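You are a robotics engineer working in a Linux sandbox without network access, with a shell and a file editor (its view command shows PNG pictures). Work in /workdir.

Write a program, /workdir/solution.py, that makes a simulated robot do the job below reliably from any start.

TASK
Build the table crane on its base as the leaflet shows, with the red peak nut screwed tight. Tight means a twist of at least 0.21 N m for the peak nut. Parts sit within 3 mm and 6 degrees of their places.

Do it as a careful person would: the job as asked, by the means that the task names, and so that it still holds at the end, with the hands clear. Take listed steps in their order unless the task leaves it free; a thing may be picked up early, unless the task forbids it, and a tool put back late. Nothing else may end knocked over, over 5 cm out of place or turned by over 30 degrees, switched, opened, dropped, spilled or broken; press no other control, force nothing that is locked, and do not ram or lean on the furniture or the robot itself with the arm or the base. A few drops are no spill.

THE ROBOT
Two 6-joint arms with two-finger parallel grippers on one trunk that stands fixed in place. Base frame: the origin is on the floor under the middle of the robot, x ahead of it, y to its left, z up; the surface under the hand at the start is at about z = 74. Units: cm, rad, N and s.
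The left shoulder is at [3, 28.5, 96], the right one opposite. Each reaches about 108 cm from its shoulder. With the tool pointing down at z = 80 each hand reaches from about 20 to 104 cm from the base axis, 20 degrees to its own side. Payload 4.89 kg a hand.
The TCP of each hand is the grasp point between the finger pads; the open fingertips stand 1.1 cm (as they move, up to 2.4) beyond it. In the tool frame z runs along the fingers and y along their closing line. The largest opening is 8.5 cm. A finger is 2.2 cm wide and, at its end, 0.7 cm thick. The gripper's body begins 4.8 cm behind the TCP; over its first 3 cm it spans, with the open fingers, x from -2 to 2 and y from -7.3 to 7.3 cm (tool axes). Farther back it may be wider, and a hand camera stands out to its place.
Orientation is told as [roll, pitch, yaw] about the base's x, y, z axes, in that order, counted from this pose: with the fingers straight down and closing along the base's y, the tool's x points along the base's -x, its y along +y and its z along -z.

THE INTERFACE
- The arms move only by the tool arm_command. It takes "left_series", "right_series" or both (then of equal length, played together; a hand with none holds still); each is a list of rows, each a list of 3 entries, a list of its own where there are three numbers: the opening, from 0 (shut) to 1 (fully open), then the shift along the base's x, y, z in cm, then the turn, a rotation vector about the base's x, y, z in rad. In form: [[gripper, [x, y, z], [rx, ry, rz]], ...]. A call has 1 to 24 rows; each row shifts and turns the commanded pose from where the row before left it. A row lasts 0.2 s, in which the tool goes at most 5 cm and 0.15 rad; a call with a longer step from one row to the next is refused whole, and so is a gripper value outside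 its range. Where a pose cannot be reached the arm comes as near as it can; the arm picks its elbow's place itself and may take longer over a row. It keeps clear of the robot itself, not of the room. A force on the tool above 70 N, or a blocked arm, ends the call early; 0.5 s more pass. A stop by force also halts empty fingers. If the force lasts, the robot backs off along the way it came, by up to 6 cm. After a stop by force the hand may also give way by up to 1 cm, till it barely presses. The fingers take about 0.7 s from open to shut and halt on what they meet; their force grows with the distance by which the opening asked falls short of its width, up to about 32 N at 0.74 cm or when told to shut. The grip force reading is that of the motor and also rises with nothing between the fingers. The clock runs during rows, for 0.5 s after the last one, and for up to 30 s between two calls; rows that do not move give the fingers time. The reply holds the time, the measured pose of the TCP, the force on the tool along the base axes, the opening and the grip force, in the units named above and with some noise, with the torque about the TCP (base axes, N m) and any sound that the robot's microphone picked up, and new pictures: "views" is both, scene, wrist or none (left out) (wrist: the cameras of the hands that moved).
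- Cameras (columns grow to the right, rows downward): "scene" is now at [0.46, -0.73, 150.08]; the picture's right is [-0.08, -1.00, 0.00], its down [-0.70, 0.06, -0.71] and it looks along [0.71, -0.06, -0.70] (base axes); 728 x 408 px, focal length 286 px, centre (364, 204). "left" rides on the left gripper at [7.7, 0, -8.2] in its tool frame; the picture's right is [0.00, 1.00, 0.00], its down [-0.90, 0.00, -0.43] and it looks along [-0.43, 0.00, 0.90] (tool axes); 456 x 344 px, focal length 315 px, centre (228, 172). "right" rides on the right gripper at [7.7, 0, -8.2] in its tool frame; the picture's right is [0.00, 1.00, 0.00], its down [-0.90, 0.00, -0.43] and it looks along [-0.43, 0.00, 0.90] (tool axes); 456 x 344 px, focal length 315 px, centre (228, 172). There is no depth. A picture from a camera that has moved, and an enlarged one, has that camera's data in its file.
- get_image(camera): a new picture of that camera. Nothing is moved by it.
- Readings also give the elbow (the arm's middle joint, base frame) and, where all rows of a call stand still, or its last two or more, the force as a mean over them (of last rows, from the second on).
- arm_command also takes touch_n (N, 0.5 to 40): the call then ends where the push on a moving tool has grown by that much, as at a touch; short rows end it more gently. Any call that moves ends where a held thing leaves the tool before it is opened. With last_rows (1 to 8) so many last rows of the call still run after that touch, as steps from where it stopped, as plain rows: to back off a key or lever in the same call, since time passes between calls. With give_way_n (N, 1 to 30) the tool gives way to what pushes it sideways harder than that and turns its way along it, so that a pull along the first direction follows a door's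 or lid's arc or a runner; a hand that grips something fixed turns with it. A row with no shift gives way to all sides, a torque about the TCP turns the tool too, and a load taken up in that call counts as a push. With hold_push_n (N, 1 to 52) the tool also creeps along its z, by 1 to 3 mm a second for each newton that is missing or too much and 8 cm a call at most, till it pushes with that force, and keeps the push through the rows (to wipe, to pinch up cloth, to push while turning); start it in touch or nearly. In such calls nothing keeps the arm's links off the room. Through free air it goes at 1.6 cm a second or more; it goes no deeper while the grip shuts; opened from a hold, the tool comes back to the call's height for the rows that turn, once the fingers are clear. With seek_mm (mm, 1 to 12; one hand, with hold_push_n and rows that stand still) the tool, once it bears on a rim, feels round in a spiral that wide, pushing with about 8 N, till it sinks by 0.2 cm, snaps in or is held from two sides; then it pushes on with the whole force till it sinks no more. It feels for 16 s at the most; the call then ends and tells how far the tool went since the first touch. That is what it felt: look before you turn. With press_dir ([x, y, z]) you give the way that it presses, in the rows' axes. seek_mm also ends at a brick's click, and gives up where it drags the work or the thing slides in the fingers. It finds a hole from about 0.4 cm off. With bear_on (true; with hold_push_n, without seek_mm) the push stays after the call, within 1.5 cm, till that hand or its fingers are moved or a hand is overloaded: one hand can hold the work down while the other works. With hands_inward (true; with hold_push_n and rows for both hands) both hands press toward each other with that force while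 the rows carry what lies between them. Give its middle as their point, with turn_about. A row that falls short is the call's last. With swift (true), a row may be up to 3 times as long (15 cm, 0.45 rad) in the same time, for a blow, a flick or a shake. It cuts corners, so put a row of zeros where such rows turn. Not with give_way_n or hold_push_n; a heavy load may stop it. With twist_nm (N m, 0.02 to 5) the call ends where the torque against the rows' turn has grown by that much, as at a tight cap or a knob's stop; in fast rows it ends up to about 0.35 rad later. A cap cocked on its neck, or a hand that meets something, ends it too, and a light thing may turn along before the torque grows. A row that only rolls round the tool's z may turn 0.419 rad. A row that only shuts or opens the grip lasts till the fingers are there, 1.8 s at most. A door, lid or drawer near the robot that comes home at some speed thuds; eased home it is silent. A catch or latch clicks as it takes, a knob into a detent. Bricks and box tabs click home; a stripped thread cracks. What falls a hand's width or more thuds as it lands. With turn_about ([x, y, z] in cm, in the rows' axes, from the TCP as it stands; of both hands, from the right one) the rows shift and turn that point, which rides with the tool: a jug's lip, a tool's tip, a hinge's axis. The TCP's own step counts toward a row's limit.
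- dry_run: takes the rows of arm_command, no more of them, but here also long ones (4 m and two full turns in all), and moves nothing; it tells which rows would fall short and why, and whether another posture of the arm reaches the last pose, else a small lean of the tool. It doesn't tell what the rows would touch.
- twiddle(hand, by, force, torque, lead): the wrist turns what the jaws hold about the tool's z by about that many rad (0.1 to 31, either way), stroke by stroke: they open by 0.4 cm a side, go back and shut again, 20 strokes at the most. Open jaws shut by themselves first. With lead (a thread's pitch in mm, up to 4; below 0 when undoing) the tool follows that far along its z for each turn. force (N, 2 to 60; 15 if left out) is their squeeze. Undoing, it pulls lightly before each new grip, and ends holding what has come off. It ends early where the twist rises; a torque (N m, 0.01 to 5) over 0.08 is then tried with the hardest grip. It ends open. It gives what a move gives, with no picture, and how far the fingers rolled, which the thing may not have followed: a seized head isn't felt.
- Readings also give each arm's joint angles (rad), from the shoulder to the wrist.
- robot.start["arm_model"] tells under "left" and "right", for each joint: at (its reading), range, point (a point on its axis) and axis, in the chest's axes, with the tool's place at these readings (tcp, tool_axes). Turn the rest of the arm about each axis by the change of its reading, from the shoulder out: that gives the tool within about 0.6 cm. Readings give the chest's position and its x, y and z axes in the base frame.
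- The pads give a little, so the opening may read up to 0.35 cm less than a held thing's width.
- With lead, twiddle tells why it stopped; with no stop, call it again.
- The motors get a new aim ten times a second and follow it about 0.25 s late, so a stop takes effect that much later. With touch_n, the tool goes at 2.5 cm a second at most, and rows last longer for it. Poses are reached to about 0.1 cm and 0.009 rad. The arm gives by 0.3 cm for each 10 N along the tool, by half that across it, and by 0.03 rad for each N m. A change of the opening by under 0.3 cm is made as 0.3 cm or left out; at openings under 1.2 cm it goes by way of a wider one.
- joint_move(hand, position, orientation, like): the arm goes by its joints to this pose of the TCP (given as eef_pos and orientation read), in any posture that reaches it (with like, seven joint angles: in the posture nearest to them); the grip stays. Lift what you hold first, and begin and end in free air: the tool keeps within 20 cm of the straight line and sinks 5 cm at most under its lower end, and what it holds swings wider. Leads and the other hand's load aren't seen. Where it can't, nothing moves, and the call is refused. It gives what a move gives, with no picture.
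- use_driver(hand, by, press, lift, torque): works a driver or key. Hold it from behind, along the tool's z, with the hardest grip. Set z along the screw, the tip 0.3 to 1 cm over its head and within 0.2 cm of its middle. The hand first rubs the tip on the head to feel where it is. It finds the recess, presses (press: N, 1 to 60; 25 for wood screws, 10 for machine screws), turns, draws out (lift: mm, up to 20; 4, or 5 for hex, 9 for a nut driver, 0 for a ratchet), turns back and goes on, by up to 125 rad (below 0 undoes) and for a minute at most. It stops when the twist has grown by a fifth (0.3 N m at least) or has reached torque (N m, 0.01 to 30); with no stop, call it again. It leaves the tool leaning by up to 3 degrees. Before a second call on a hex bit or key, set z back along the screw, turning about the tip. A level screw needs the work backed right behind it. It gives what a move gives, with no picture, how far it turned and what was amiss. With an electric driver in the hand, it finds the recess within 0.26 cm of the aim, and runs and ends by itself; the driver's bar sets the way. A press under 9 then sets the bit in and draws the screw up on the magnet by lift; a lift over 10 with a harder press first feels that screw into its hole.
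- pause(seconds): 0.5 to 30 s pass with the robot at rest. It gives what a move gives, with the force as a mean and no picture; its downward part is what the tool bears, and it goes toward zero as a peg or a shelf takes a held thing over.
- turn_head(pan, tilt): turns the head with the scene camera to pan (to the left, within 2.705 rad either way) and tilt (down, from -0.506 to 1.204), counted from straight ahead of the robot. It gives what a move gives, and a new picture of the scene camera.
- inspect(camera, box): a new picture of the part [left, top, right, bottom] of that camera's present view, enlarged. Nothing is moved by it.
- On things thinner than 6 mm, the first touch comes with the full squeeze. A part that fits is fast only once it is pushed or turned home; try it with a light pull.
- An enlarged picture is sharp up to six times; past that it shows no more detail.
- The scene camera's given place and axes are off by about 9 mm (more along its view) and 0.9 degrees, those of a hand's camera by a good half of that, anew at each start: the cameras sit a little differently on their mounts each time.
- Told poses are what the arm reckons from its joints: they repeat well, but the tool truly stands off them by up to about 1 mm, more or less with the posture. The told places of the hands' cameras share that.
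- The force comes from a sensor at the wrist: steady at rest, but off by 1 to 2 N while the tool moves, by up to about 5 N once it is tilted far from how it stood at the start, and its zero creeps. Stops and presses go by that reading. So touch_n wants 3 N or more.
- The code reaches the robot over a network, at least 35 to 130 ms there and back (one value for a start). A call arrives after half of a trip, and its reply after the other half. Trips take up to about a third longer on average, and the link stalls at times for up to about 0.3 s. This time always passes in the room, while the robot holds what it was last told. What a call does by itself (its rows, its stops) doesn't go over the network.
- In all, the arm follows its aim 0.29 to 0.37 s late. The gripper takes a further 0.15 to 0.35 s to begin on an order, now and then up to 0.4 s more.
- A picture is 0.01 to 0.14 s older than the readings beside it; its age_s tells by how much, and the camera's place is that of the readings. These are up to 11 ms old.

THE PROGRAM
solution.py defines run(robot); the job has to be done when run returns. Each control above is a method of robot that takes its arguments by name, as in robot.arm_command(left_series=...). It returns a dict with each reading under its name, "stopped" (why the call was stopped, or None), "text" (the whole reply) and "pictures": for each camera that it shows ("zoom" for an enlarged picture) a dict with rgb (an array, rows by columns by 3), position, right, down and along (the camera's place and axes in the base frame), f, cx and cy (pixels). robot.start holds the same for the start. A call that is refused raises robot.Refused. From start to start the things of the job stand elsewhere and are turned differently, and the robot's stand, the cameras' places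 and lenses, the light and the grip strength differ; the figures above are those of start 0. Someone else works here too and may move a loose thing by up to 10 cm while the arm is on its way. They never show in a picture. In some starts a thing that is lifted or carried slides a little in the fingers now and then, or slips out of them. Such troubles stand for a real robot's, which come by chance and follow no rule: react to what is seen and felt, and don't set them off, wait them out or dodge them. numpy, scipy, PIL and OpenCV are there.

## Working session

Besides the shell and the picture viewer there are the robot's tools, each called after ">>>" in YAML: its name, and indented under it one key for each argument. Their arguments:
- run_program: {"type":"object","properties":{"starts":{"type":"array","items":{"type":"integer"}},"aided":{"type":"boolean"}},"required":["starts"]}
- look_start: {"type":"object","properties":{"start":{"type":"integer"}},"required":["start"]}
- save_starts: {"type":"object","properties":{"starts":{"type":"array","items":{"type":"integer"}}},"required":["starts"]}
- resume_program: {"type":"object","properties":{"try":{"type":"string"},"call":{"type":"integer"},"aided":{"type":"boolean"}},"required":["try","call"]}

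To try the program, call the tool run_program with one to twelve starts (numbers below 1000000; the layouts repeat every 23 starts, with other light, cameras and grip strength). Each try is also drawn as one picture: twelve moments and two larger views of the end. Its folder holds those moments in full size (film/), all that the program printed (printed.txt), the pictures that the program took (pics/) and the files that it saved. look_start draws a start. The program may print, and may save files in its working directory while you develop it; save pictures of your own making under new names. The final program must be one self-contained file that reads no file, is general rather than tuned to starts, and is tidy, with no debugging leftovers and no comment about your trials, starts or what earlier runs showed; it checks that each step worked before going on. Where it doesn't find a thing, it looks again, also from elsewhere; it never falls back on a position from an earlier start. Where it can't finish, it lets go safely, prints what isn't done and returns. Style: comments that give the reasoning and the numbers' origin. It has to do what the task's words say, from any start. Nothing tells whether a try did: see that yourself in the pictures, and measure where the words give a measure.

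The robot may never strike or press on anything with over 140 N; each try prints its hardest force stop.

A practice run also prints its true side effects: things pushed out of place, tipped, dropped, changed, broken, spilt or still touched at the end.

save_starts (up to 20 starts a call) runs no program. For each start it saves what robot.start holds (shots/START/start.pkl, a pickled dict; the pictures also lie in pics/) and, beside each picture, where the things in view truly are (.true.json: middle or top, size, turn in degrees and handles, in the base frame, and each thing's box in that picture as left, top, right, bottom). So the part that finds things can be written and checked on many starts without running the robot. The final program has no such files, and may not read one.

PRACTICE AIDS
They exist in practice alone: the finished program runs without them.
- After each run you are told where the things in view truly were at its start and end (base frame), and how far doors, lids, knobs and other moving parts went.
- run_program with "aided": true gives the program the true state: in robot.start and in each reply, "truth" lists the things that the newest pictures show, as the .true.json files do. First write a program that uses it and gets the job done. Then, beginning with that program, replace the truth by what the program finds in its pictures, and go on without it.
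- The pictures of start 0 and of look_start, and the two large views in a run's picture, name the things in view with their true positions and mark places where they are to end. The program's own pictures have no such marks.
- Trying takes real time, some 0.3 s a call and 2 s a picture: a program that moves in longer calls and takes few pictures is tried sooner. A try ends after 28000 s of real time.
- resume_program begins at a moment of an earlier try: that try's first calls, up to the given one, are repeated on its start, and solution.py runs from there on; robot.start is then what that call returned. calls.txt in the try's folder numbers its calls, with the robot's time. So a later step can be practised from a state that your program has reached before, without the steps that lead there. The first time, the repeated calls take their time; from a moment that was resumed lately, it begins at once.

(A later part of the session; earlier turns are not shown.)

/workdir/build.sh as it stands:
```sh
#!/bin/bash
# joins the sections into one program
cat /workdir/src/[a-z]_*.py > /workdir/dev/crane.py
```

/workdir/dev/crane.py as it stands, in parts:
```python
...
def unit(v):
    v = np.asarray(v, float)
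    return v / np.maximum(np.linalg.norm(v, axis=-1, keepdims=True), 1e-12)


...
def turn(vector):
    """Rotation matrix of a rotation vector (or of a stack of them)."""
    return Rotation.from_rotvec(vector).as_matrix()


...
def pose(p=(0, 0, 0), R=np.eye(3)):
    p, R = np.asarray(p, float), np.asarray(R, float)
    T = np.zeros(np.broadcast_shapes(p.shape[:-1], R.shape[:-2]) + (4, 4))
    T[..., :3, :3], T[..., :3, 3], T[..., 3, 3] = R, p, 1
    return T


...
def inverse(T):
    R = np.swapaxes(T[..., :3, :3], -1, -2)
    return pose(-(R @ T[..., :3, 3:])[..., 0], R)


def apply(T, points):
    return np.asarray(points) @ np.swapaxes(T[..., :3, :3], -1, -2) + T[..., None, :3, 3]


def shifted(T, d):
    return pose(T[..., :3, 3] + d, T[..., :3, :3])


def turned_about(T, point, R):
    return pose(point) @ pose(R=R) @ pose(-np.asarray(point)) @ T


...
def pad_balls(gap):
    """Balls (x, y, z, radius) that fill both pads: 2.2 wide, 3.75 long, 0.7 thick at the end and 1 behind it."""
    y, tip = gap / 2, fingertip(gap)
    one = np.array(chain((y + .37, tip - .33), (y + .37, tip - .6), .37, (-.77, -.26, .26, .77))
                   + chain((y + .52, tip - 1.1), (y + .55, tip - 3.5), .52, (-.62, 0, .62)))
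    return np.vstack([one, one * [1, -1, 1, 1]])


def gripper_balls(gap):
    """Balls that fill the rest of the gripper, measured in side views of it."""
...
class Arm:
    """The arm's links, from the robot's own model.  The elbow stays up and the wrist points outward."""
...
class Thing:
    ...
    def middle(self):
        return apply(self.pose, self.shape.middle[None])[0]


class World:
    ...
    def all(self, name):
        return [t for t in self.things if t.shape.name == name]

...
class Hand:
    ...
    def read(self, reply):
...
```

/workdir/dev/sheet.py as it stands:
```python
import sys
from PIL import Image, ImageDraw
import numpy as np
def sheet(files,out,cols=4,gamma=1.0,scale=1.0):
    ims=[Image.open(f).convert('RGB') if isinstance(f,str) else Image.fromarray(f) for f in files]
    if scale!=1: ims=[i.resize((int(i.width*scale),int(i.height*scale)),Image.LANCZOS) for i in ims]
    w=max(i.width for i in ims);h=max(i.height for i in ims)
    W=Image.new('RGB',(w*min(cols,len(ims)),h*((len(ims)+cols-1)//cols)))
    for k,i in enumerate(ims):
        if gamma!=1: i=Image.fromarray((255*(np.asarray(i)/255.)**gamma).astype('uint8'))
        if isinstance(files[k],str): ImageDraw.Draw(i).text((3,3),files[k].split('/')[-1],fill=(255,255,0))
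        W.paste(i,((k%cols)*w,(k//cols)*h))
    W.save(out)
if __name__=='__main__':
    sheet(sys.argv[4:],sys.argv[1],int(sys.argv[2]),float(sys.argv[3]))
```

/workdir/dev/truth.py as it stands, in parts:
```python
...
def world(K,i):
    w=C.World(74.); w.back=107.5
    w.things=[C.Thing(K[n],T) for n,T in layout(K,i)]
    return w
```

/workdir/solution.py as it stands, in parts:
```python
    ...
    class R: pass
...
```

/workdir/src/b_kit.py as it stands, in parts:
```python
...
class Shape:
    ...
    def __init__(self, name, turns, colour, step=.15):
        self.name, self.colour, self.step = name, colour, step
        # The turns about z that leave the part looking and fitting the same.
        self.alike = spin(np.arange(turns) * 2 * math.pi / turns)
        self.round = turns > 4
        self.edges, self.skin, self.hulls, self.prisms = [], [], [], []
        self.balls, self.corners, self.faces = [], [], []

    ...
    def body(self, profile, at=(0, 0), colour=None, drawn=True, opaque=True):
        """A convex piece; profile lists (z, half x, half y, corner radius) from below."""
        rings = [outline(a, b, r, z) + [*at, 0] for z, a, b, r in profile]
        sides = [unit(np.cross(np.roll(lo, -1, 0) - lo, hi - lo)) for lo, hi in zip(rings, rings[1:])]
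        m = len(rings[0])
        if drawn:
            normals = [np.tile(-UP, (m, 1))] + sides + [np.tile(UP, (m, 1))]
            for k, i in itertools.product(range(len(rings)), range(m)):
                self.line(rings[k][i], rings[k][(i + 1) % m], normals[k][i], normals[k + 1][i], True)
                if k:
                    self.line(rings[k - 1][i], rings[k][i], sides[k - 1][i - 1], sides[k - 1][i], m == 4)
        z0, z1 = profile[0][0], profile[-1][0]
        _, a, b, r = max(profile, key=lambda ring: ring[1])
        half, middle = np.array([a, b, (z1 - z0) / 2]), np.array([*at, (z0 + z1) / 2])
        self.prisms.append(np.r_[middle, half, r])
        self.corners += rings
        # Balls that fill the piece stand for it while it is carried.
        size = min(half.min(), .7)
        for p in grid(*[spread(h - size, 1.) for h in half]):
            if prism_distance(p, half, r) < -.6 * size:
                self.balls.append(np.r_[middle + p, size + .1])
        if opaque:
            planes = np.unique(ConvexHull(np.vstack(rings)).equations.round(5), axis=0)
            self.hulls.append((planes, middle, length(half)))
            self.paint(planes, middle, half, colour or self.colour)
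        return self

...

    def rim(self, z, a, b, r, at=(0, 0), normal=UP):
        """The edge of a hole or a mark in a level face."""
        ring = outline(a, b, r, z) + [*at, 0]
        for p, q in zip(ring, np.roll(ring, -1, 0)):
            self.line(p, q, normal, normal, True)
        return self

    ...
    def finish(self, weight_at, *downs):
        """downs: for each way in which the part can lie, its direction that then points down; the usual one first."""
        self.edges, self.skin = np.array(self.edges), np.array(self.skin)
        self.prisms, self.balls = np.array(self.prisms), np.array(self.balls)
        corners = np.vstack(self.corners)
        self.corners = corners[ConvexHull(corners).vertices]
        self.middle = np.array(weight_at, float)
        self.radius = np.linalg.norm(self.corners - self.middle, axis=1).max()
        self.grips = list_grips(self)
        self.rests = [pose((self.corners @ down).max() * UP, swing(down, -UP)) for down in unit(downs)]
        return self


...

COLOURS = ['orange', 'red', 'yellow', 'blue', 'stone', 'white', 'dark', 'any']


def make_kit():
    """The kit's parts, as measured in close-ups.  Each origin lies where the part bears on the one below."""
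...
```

View /workdir/pics/o.png

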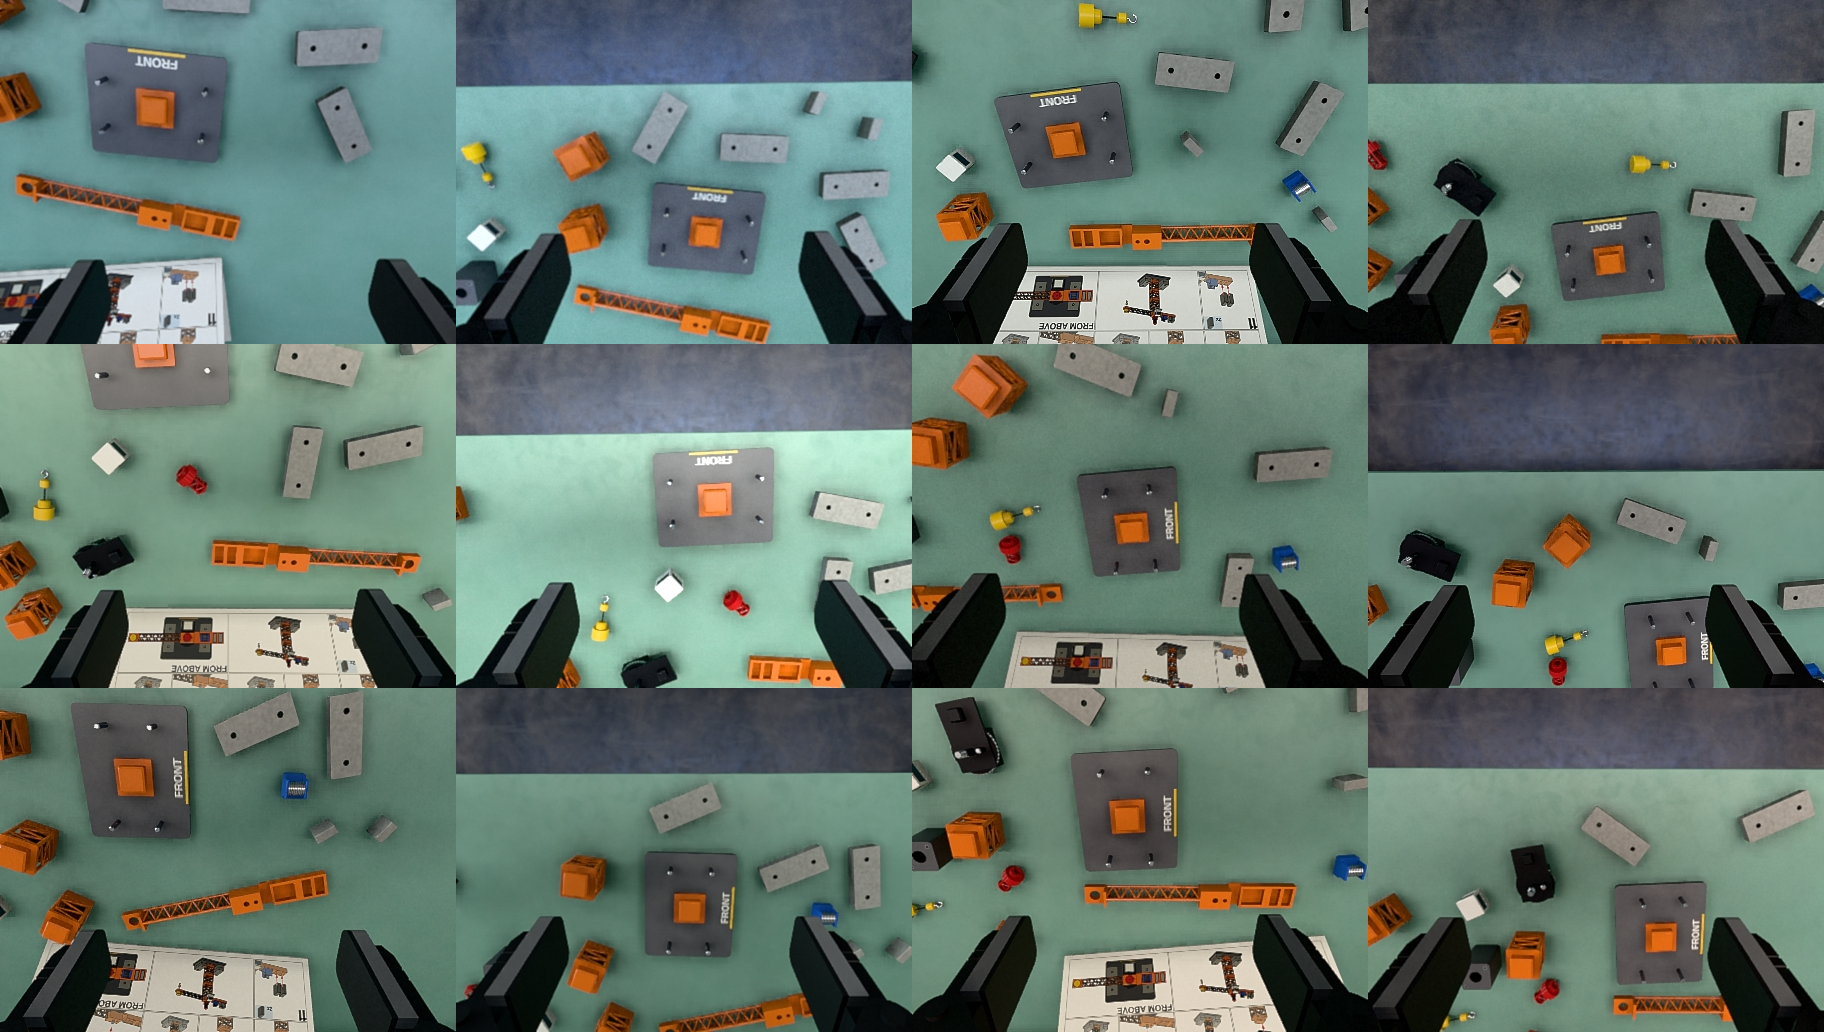

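```bash
cd /workdir && cp -r src /tmp/src_bak1 && python - <<'E'
import re
s=open('src/b_kit.py').read()
a=s.index("        if opaque:\n"); b=s.index("    def rim(")
s=s[:a]+'''        corners = np.vstack(rings)
        self.pieces.append((corners, colour or self.colour))
        if opaque:
            self.hulls.append((np.unique(ConvexHull(corners).equations.round(5), axis=0), corners))
        return self

'''+s[b:]
s=s.replace("self.edges, self.skin, self.hulls, self.prisms = [], [], [], []","self.edges, self.pieces, self.hulls, self.prisms = [], [], [], []")
s=s.replace("self.balls, self.corners, self.faces = [], [], []","self.balls, self.faces = [], []")
s=s.replace("        self.corners += rings\n","")
s=s.replace("self.edges, self.skin = np.array(self.edges), np.array(self.skin)\n        self.prisms, self.balls = np.array(self.prisms), np.array(self.balls)\n        corners = np.vstack(self.corners)",
 "self.edges, self.prisms, self.balls = np.array(self.edges), np.array(self.prisms), np.array(self.balls)\n        corners = np.vstack([corners for corners, _ in self.pieces])")
s=s.replace("COLOURS = ['orange', 'red', 'yellow', 'blue', 'stone', 'white', 'dark', 'any']\n\n\n","")
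open('src/b_kit.py','w').write(s)
E
cat > src/g_view.py <<'E'
# ------------------------------------------------------------------- seeing

TABLE_COLOUR = np.array([.75, 1, .89], np.float32)    # the table's green in white light


def ramp(x, zero, one):
    return np.clip((x - zero) / (one - zero), 0, 1)


def table_colour(image):
    """The table's colour in a picture, or None.  Warm or cold light moves red against blue, but not green against both."""
    r, g, b = np.log(image[::3, ::3] + 1).transpose(2, 0, 1)
    table = (np.abs(2 * g - r - b - .42) < .17) & (np.abs(b - r - .2) < .35) & (g > 4.1)
    return np.median(image[::3, ::3][table], 0) if table.mean() > .06 else None


def sort_colours(image):
    """For each colour of the kit, how much each pixel looks like it.  The image is scaled to the table's colour."""
    r, g, b = np.log(image + .06).transpose(2, 0, 1)
    green, warm, light = 2 * g - r - b, r - b, image.mean(2)
    return {'any': light}


def entry(planes, origin, rays):
    """How far along each ray a convex hull begins; inf for a miss."""
    rate = rays @ planes[:, :3].T + 1e-12
    at = -(planes[:, :3] @ origin + planes[:, 3]) / rate
    near, far = np.where(rate < 0, at, 0).max(-1), np.where(rate > 0, at, np.inf).min(-1)
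    return np.where(near < far, near, np.inf)


class View:
    """A picture of a hand's camera, with the hand's state at that time."""

    def __init__(self, hand, picture):
        self.hand, self.tool, self.gap = hand, hand.tool, hand.gap
        self.f, self.centre = picture['f'], np.array([picture['cx'], picture['cy']]) - .5
        image = cv2.GaussianBlur(picture['rgb'].astype(np.float32), (0, 0), .8)
        self.size = np.array(image.shape[1::-1])
        seen = table_colour(image)
        hand.white = hand.white if seen is None else seen / TABLE_COLOUR
        self.image = image / hand.white
        self.colours = sort_colours(self.image)

    @property
    def camera(self):
        return self.tool @ self.hand.mount

    def project(self, points):
        """Pixels and depths of points."""
        local = apply(inverse(self.camera), points)
        depth = np.maximum(local[..., 2], .1)
        return self.centre + self.f * local[..., :2] / depth[..., None], depth

    def rays(self, pixels):
        """Directions through pixels, each 1 cm of depth long."""
        return np.concatenate([(pixels - self.centre) / self.f, np.ones_like(pixels[..., :1])], -1) @ self.camera[:3, :3].T

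    def cover(self, things):
        """For each pixel, the depth of the nearest of the things and the fingers, and that thing's number."""
        shape = tuple(self.size[::-1] // 2)
        depth, owner = np.full(shape, 999, np.float32), np.full(shape, -1, np.int16)
        balls = np.vstack([pad_balls(self.gap), gripper_balls(self.gap) + [0, 0, 0, .25]])
        pixels, far = self.project(apply(self.tool, balls[:, :3]))
        for i in np.argsort(-far):
            if far[i] > 4:
                radius = int(self.f * balls[i, 3] / far[i] / 2 + 1.5)
                cv2.circle(depth, tuple(int(x) for x in pixels[i] / 2), radius, far[i] - balls[i, 3], -1)
        for number, thing in enumerate(things):
            eye = apply(inverse(thing.pose), self.camera[None, :3, 3])[0]
            for planes, corners in thing.shape.hulls:
                pixels = self.project(apply(thing.pose, corners))[0] / 2
                (u0, v0), (u1, v1) = np.clip([pixels.min(0), pixels.max(0) + 2], 0, self.size // 2).astype(int)
                if u1 > u0 and v1 > v0:
                    rays = self.rays(2 * np.dstack(np.meshgrid(np.arange(u0, u1), np.arange(v0, v1))) + .5)
                    found = entry(planes, eye, rays @ thing.pose[:3, :3])
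                    nearer = found < depth[v0:v1, u0:u1]
                    depth[v0:v1, u0:u1][nearer], owner[v0:v1, u0:u1][nearer] = found[nearer], number
        return [cv2.resize(a, tuple(self.size), interpolation=cv2.INTER_NEAREST) for a in (depth, owner)]


def sample(image, pixels, outside=0):
    """Values of an image at rows x columns of pixel positions."""
    pixels = np.clip(pixels, -9, 9999).astype(np.float32)
    return cv2.remap(image, pixels[..., 0], pixels[..., 1], cv2.INTER_LINEAR, borderValue=outside)


class Marks:
    """A part's edges, as a view would show them at the pose T, paired with edges found within reach (cm) of them."""

    def __init__(self, view, shape, T, reach, front):
        self.view = view
        edges, eye = shape.edges, apply(inverse(T), view.camera[None, :3, 3])[0]
        sight = unit(eye - edges[:, :3])
        facing = np.c_[(sight * edges[:, 6:9]).sum(1), (sight * edges[:, 9:12]).sum(1)]
        outline = (facing[:, 0] > 0) != (facing[:, 1] > 0)
        edges = np.c_[edges, outline][outline | (edges[:, 12] > 0) & (facing.min(1) > .08)]
        for planes, _ in shape.hulls:
            edges = edges[entry(planes + [0, 0, 0, .02], eye, edges[:, :3] - eye) > 1]
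        self.whole = edges[:, 13].sum()
        pixels, depth = view.project(apply(T, edges[:, :3]))
        free = (np.abs(pixels - view.centre) < view.size / 2 - 4).all(1) & (depth > 3)
        free[free] = front[tuple(pixels[free].astype(int).T[::-1])] > depth[free] - .5
        edges, pixels, depth = edges[free], pixels[free], depth[free]
        self.points, self.outline = edges[:, :3], edges[:, 14] > 0
        along = (view.project(apply(T, edges[:, :3] + .01 * edges[:, 3:6]))[0] - pixels) / .01
        self.lengths = edges[:, 13] * np.linalg.norm(along, axis=1)
        along = unit(along)
        self.normals = along[:, ::-1] * [-1, 1]
        self.spots, self.strength, self.offsets, self.blur = pixels, np.zeros(len(edges)), np.zeros(len(edges)), 1.
        if not len(edges):
            return
        span = reach * view.f / np.median(depth)
        self.blur = max(.3 * span, .6)
        steps = np.arange(-math.ceil(span) - 3, math.ceil(span) + 4)
        across = pixels[:, None] + steps[:, None] * self.normals[:, None]
        profile = sum(sample(view.image, across + k * along[:, None]) for k in (-1.5, 0, 1.5)) / 3
        slope = np.linalg.norm(profile[:, 2:] - profile[:, :-2], axis=2) / 2
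        before, here, after, steps = slope[:, :-2], slope[:, 1:-1], slope[:, 2:], steps[2:-2]
        merit = ((here >= before) & (here > after)) * np.sqrt(here) * np.exp(-.5 * (steps / (.6 * span + .5)) ** 2)
        best = np.arange(len(edges)), merit.argmax(1)
        bend = np.minimum(before[best] - 2 * here[best] + after[best], -1e-9)
        self.offsets = steps[best[1]] + np.clip(.5 * (before[best] - after[best]) / bend, -.5, .5)
        self.spots = pixels + self.offsets[:, None] * self.normals
        # Grain makes slopes of up to 0.02 a pixel; a clear edge has 0.07.
        self.strength = ramp(here[best], .02, .07) * (merit[best] > 0)

    @property
    def weights(self):
        """About every 4 pixels of edge count as one measurement."""
        return self.strength * self.lengths / 4

    def misses(self, T):
        return ((self.view.project(apply(T, self.points))[0] - self.spots) * self.normals).sum(1) / self.blur


def settle(misses, weights, x, doubt, rounds=3):
    """Robust least squares for x, which is expected within doubt of zero."""
    for _ in range(rounds):
        r = misses(x)
        J = np.array([misses(x + 1e-5 * e) - r for e in np.eye(len(x))]) / 1e-5
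        w = weights / (1 + r ** 2) ** 2
        x = x - np.linalg.solve(J * w @ J.T + np.diag(doubt ** -2.), J @ (w * r) + x / doubt ** 2)
    return x


def nudged(T, x, about, axes=np.eye(3)):
    """T shifted by x[:3] and turned by x[3:] about a point; both are told in the given axes."""
    return shifted(turned_about(T, about, turn(axes @ x[3:])), axes @ x[:3])


def fronts(views, things):
    """For each view, the depth of what may hide a part.  It is widened by 3 pixels, so its own edges aren't taken for the part's."""
    return [cv2.erode(view.cover(things)[0], np.ones((7, 7), np.uint8)) for view in views]


def fit(shape, T, views, hiding, doubt, reaches=(.5, .3, .15, .1), axes=np.eye(3)):
    """The pose near T at which a part's edges match the views best.  doubt: how far it may shift and turn."""
    x, about = np.zeros(6), apply(T, shape.middle[None])[0]
    for reach in reaches:
        marks = [Marks(view, shape, nudged(T, x, about, axes), reach, front) for view, front in zip(views, hiding)]

        def misses(y):
            moved = nudged(T, y, about, axes)
            return np.concatenate([m.misses(moved) for m in marks])
        x = settle(misses, np.concatenate([m.weights for m in marks]), x, np.asarray(doubt, float))
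    return nudged(T, x, about, axes)
E
./build.sh; cat > dev/vt.py <<'E'
"""Development only: views from recorded runs."""
import sys; sys.path.insert(0,'/workdir/dev')
from crane import *
import crane,rec,truth,pickle,time
from sheet import sheet
np.set_printoptions(precision=3,suppress=True,linewidth=200)
K=make_kit()
class FH: pass
def load(run):
    L=rec.load(run); S=L[0][2]; H={}
    for side in('left','right'):
        h=H[side]=FH(); h.side=side; h.white=np.full(3,150,'f4'); h.arm=Arm(S,side)
        h.mount=h.told=pose([7.7,0,-8.15],turn([-0.3492,-0.3489,1.5423]))
    V=[];n=0
    for i,(name,k,r,tag) in enumerate(L[1:]):
        if name=='note': note=k; continue
        n+=1
        if name=='get_image':
            _,side,tool,gap,things=note; h=H[side]; h.tool,h.gap=tool,gap
            v=View(h,r['pictures'][side]); v.tag=tag; v.n=n; v.things=things; v.truth=r.get('truth'); V.append(v)
    return H,V
def canvas(v,s=2,g=.8):
    return cv2.resize((255*np.clip(v.image*.6,0,1)**g).astype('uint8'),None,fx=s,fy=s,interpolation=cv2.INTER_CUBIC)
def draw(im,v,shape,T,front=None,s=2,col=(255,0,255)):
    m=Marks(v,shape,T,.1,np.full(v.size[::-1],999.) if front is None else front)
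    for p in v.project(apply(T,m.points))[0]: cv2.circle(im,tuple(np.round(((p+.5)*s-.5)*16).astype(int)),10,col,-1,cv2.LINE_AA,4)
    return im
E
cat > dev/t3.py <<'E'
from vt import *
out={}
for s in (2,3,5,8,10,11,13,18):
    H,V=load('011_start%d'%s); w=truth.world(K,s); B=w.all('base')[0].pose; b=K['base']; res=[]
    for side,h in H.items():
        t0=time.time()
        vs=[v for v in V if v.hand is h and (v.tag=='cal' or (np.abs(v.project(B[None,:3,3])[0][0]-[228,140])<[170,100]).all())]
        hide=fronts(vs,[])
        Ts=[fit(b,B,[v],[f],[1,1,1,.005,.005,.02],(2,2,1.5,1,.5,.3,.15)) for v,f in zip(vs,hide)]
        x=np.zeros(10); doubt=np.array([.7,.7,.7,.015,.015,.015,2,2,1,.1])
        def model(y):
            h.mount=h.told@pose(y[:3],turn(y[3:6])); return nudged(B,np.r_[y[6:9],0,0,y[9]],B[:3,3])
        for reach in(.6,.3,.15,.1,.1):
            ms=[Marks(v,b,T,min(reach,.15),f) for v,T,f in zip(vs,Ts,hide)]
            if reach>.5:
                for m in ms: m.blur=20
            else:
                for m in ms: m.blur=max(m.blur,reach*4)
            def mis(y):
                T=model(y); return np.concatenate([m.misses(T) for m in ms])
            x=settle(mis,np.concatenate([m.weights for m in ms])*(100 if reach>.5 else 1),x,doubt); Ts=[model(x)]*len(vs)
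        print(s,side,len(vs),x,'rms',[round(float(np.median(np.abs(m.misses(Ts[0]))[m.strength>.5])*m.blur),2) for m in ms],'%.1fs'%(time.time()-t0))
        out[s,side]=h.mount
pickle.dump(out,open('/workdir/dev/mounts.pkl','wb'))
E
python dev/t3.py
```

```text
2 left 5 [ 0.477 -0.11   0.022 -0.007  0.009 -0.009 -0.002 -0.032  0.041  0.009] rms [0.39, 0.36, 0.29, 0.22, 0.3] 0.4s
2 right 5 [-0.481 -0.126 -0.315 -0.006  0.003 -0.008 -0.104  0.027 -0.083  0.006] rms [0.3, 0.32, 0.28, 0.38, 0.26] 0.3s
3 left 5 [ 0.21   0.289 -0.177 -0.005 -0.009  0.006 -0.024  0.026  0.057 -0.004] rms [0.33, 0.31, 0.27, 0.24, 0.25] 0.4s
3 right 5 [ 0.051  0.377 -0.365 -0.006 -0.003  0.001 -0.102  0.086  0.003 -0.001] rms [0.29, 0.27, 0.3, 0.39, 0.24] 0.4s
5 left 5 [-0.482 -0.427 -0.086 -0.002  0.002  0.002 -0.063 -0.04  -0.008  0.005] rms [0.32, 0.27, 0.25, 0.33, 0.41] 0.4s
5 right 5 [-0.477  0.014  0.503  0.005  0.002  0.007 -0.043  0.015  0.009  0.006] rms [0.34, 0.27, 0.28, 0.34, 0.21] 0.4s
8 left 5 [-0.156  0.124 -0.445  0.004 -0.002  0.001 -0.057  0.053  0.009  0.015] rms [0.35, 0.35, 0.25, 0.27, 0.27] 0.4s
8 right 5 [ 0.055  0.168  0.621 -0.007  0.014 -0.002 -0.07   0.104  0.042  0.005] rms [0.45, 0.37, 0.31, 0.3, 0.25] 0.4s
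10 left 5 [ 0.517  0.191  0.436 -0.002  0.009 -0.005 -0.014 -0.007 -0.009  0.008] rms [0.3, 0.37, 0.28, 0.32, 0.27] 0.4s
10 right 5 [ 0.154 -0.073  0.321  0.009  0.005  0.006 -0.012  0.017  0.117  0.005] rms [0.29, 0.33, 0.24, 0.24, 0.26] 0.4s
11 left 6 [-0.364 -0.437  1.467  0.006 -0.001  0.003  0.006  0.055  0.016 -0.007] rms [0.37, 0.35, 0.35, 0.27, 0.41, 0.33] 0.4s
11 right 6 [-0.018 -0.023  0.158 -0.005 -0.001  0.01  -0.048  0.031  0.043 -0.006] rms [0.36, 0.34, 0.41, 0.33, 0.41, 0.34] 0.4s
13 left 6 [ 0.157 -0.408  0.01  -0.009 -0.003 -0.001 -0.099 -0.021 -0.054  0.008] rms [0.39, 0.4, 0.49, 0.29, 0.3, 0.28] 0.4s
13 right 6 [ 0.202  0.107 -0.167 -0.004 -0.002  0.    -0.026 -0.012  0.011  0.007] rms [0.46, 0.35, 0.35, 0.4, 0.32, 0.24] 0.4s
18 left 5 [ 0.354  0.375 -0.517  0.    -0.005 -0.003 -0.038 -0.058  0.082 -0.011] rms [0.39, 0.42, 0.29, 0.43, 0.36] 0.4s
18 right 5 [-0.234 -0.045  0.184  0.002  0.008  0.002  0.007 -0.039 -0.003 -0.013] rms [0.33, 0.23, 0.27, 0.31, 0.21] 0.4s
```

```bash
cd /workdir && cat > dev/t4.py <<'E'
from vt import *
M=pickle.load(open('/workdir/dev/mounts.pkl','rb')); D={}
rng=np.random.default_rng(0)
for s in (2,3,5,8,10,11,13,18):
    H,V=load('011_start%d'%s); w=truth.world(K,s)
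    for side,h in H.items(): h.mount=M[s,side]
    for v in V:
        d,o=v.cover(w.things); r,g,b=np.log(v.image+.06).transpose(2,0,1); F=np.dstack([2*g-r-b,r-b,v.image.mean(2),r-g])
        for i,t in enumerate(w.things):
            m=cv2.erode((o==i).astype('u1'),np.ones((5,5),'u1'))>0
            if m.any(): D.setdefault(t.shape.name,[]).append(F[m][rng.integers(0,m.sum(),min(200,m.sum()))])
        uv=np.dstack(np.meshgrid(np.arange(456.),np.arange(344.))); R=v.rays(uv); X=v.camera[:3,3]+R*((74-v.camera[2,3])/R[...,2:])
        m=(cv2.erode((d>900).astype('u1'),np.ones((7,7),'u1'))>0)&(X[...,0]>60)&(X[...,0]<95)&(X[...,1]>-15)&(X[...,1]<40)
        if m.any(): D.setdefault('table',[]).append(F[m][rng.integers(0,m.sum(),400)])
        m=cv2.erode(((d<15)&(o<0)).astype('u1'),np.ones((21,21),'u1'))>0
        D.setdefault('finger',[]).append(F[m][rng.integers(0,m.sum(),100)])
ims=[]
for n,L in D.items():
    A=np.vstack(L); print('%-14s'%n,*['%s %s'%(k,np.percentile(A[:,j],[3,15,50,85,97]).round(2)) for j,k in enumerate(('gr','warm','light','r-g'))])
    im=np.zeros((300,450,3),'u1')
    for (x,y,x0,x1,y0,y1,off,wd) in((1,0,-2,2.6,-1.8,1.8,0,225),(2,0,0,2.2,-.4,.8,225,225)):
        Hh=np.histogram2d(A[:,y],A[:,x],(300,wd),[[y0,y1],[x0,x1]])[0][::-1]; im[:,off:off+wd]=(255*np.minimum(1,(Hh/Hh.max()*8))**.4).astype('u1')[...,None]
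        im[int(300*y1/(y1-y0)),off:off+wd,0]=255; im[:,off+int(wd*((0 if x==1 else 1)-x0)/(x1-x0)),0]=255
    im[:,225]=[0,255,0]; im[:,0]=[0,0,255]; cv2.putText(im,n,(3,14),0,.5,(255,255,0),1); ims.append(im)
sheet(ims,'/workdir/pics/o.png',4)
E
python dev/t4.py
```

```text
slab           gr [0.   0.02 0.04 0.11 0.38] warm [-0.08  0.03  0.06  0.08  0.13] light [0.24 0.53 0.95 1.05 1.12] r-g [-0.19 -0.04  0.01  0.03  0.04]
counterweight  gr [0.01 0.03 0.1  0.22 0.39] warm [-0.09 -0.02  0.06  0.09  0.18] light [0.28 0.41 0.64 0.98 1.06] r-g [-0.19 -0.1  -0.03  0.02  0.03]
base           gr [-0.1  -0.05 -0.03  0.03  0.76] warm [-0.13 -0.06 -0.02  0.07  2.13] light [0.28 0.45 0.57 0.68 0.91] r-g [-0.1  -0.02  0.01  0.07  0.7 ]
winch          gr [-0.09 -0.    0.44  0.91  1.06] warm [-2.44 -2.28 -1.72 -0.07  0.01] light [0.29 0.36 0.47 0.79 1.36] r-g [-1.74 -1.59 -1.1  -0.05  0.  ]
table          gr [0.3  0.33 0.38 0.41 0.46] warm [-0.21 -0.18 -0.16 -0.13 -0.11] light [0.61 0.76 0.88 0.96 1.04] r-g [-0.33 -0.29 -0.27 -0.23 -0.21]
finger         gr [-0.02  0.05  0.37  0.68  0.91] warm [-0.56 -0.36 -0.11  0.16  0.59] light [0.01 0.03 0.09 0.4  0.89] r-g [-0.66 -0.47 -0.22 -0.01  0.16]
jib            gr [0.09 0.37 0.73 1.08 1.28] warm [1.05 1.67 2.16 2.54 2.74] light [0.3  0.41 0.58 0.81 0.88] r-g [0.49 0.62 0.69 0.77 0.89]
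cab            gr [0.01 0.02 0.07 0.28 0.89] warm [-0.98 -0.13  0.02  0.06  0.1 ] light [0.13 0.36 1.17 1.53 1.68] r-g [-0.94 -0.2  -0.02  0.02  0.03]
deck           gr [-0.22 -0.13 -0.02  0.29  0.77] warm [-0.61 -0.34 -0.12  0.21  0.39] light [0.02 0.06 0.13 0.29 0.54] r-g [-0.63 -0.3  -0.06  0.12  0.28]
mast           gr [-0.11  0.11  0.56  0.95  1.15] warm [0.6  1.31 1.91 2.34 2.65] light [0.15 0.32 0.49 0.79 0.91] r-g [0.25 0.59 0.67 0.74 0.84]
hook           gr [0.3  0.51 1.29 2.07 2.41] warm [-0.17  0.33  1.65  2.44  2.79] light [0.43 0.68 0.87 1.03 1.14] r-g [-0.3  -0.04  0.17  0.2   0.22]
nut            gr [-2.55 -2.19 -1.71 -1.26 -0.87] warm [0.94 1.35 1.82 2.19 2.45] light [0.16 0.24 0.35 0.5  0.63] r-g [0.93 1.31 1.77 2.15 2.47]
```

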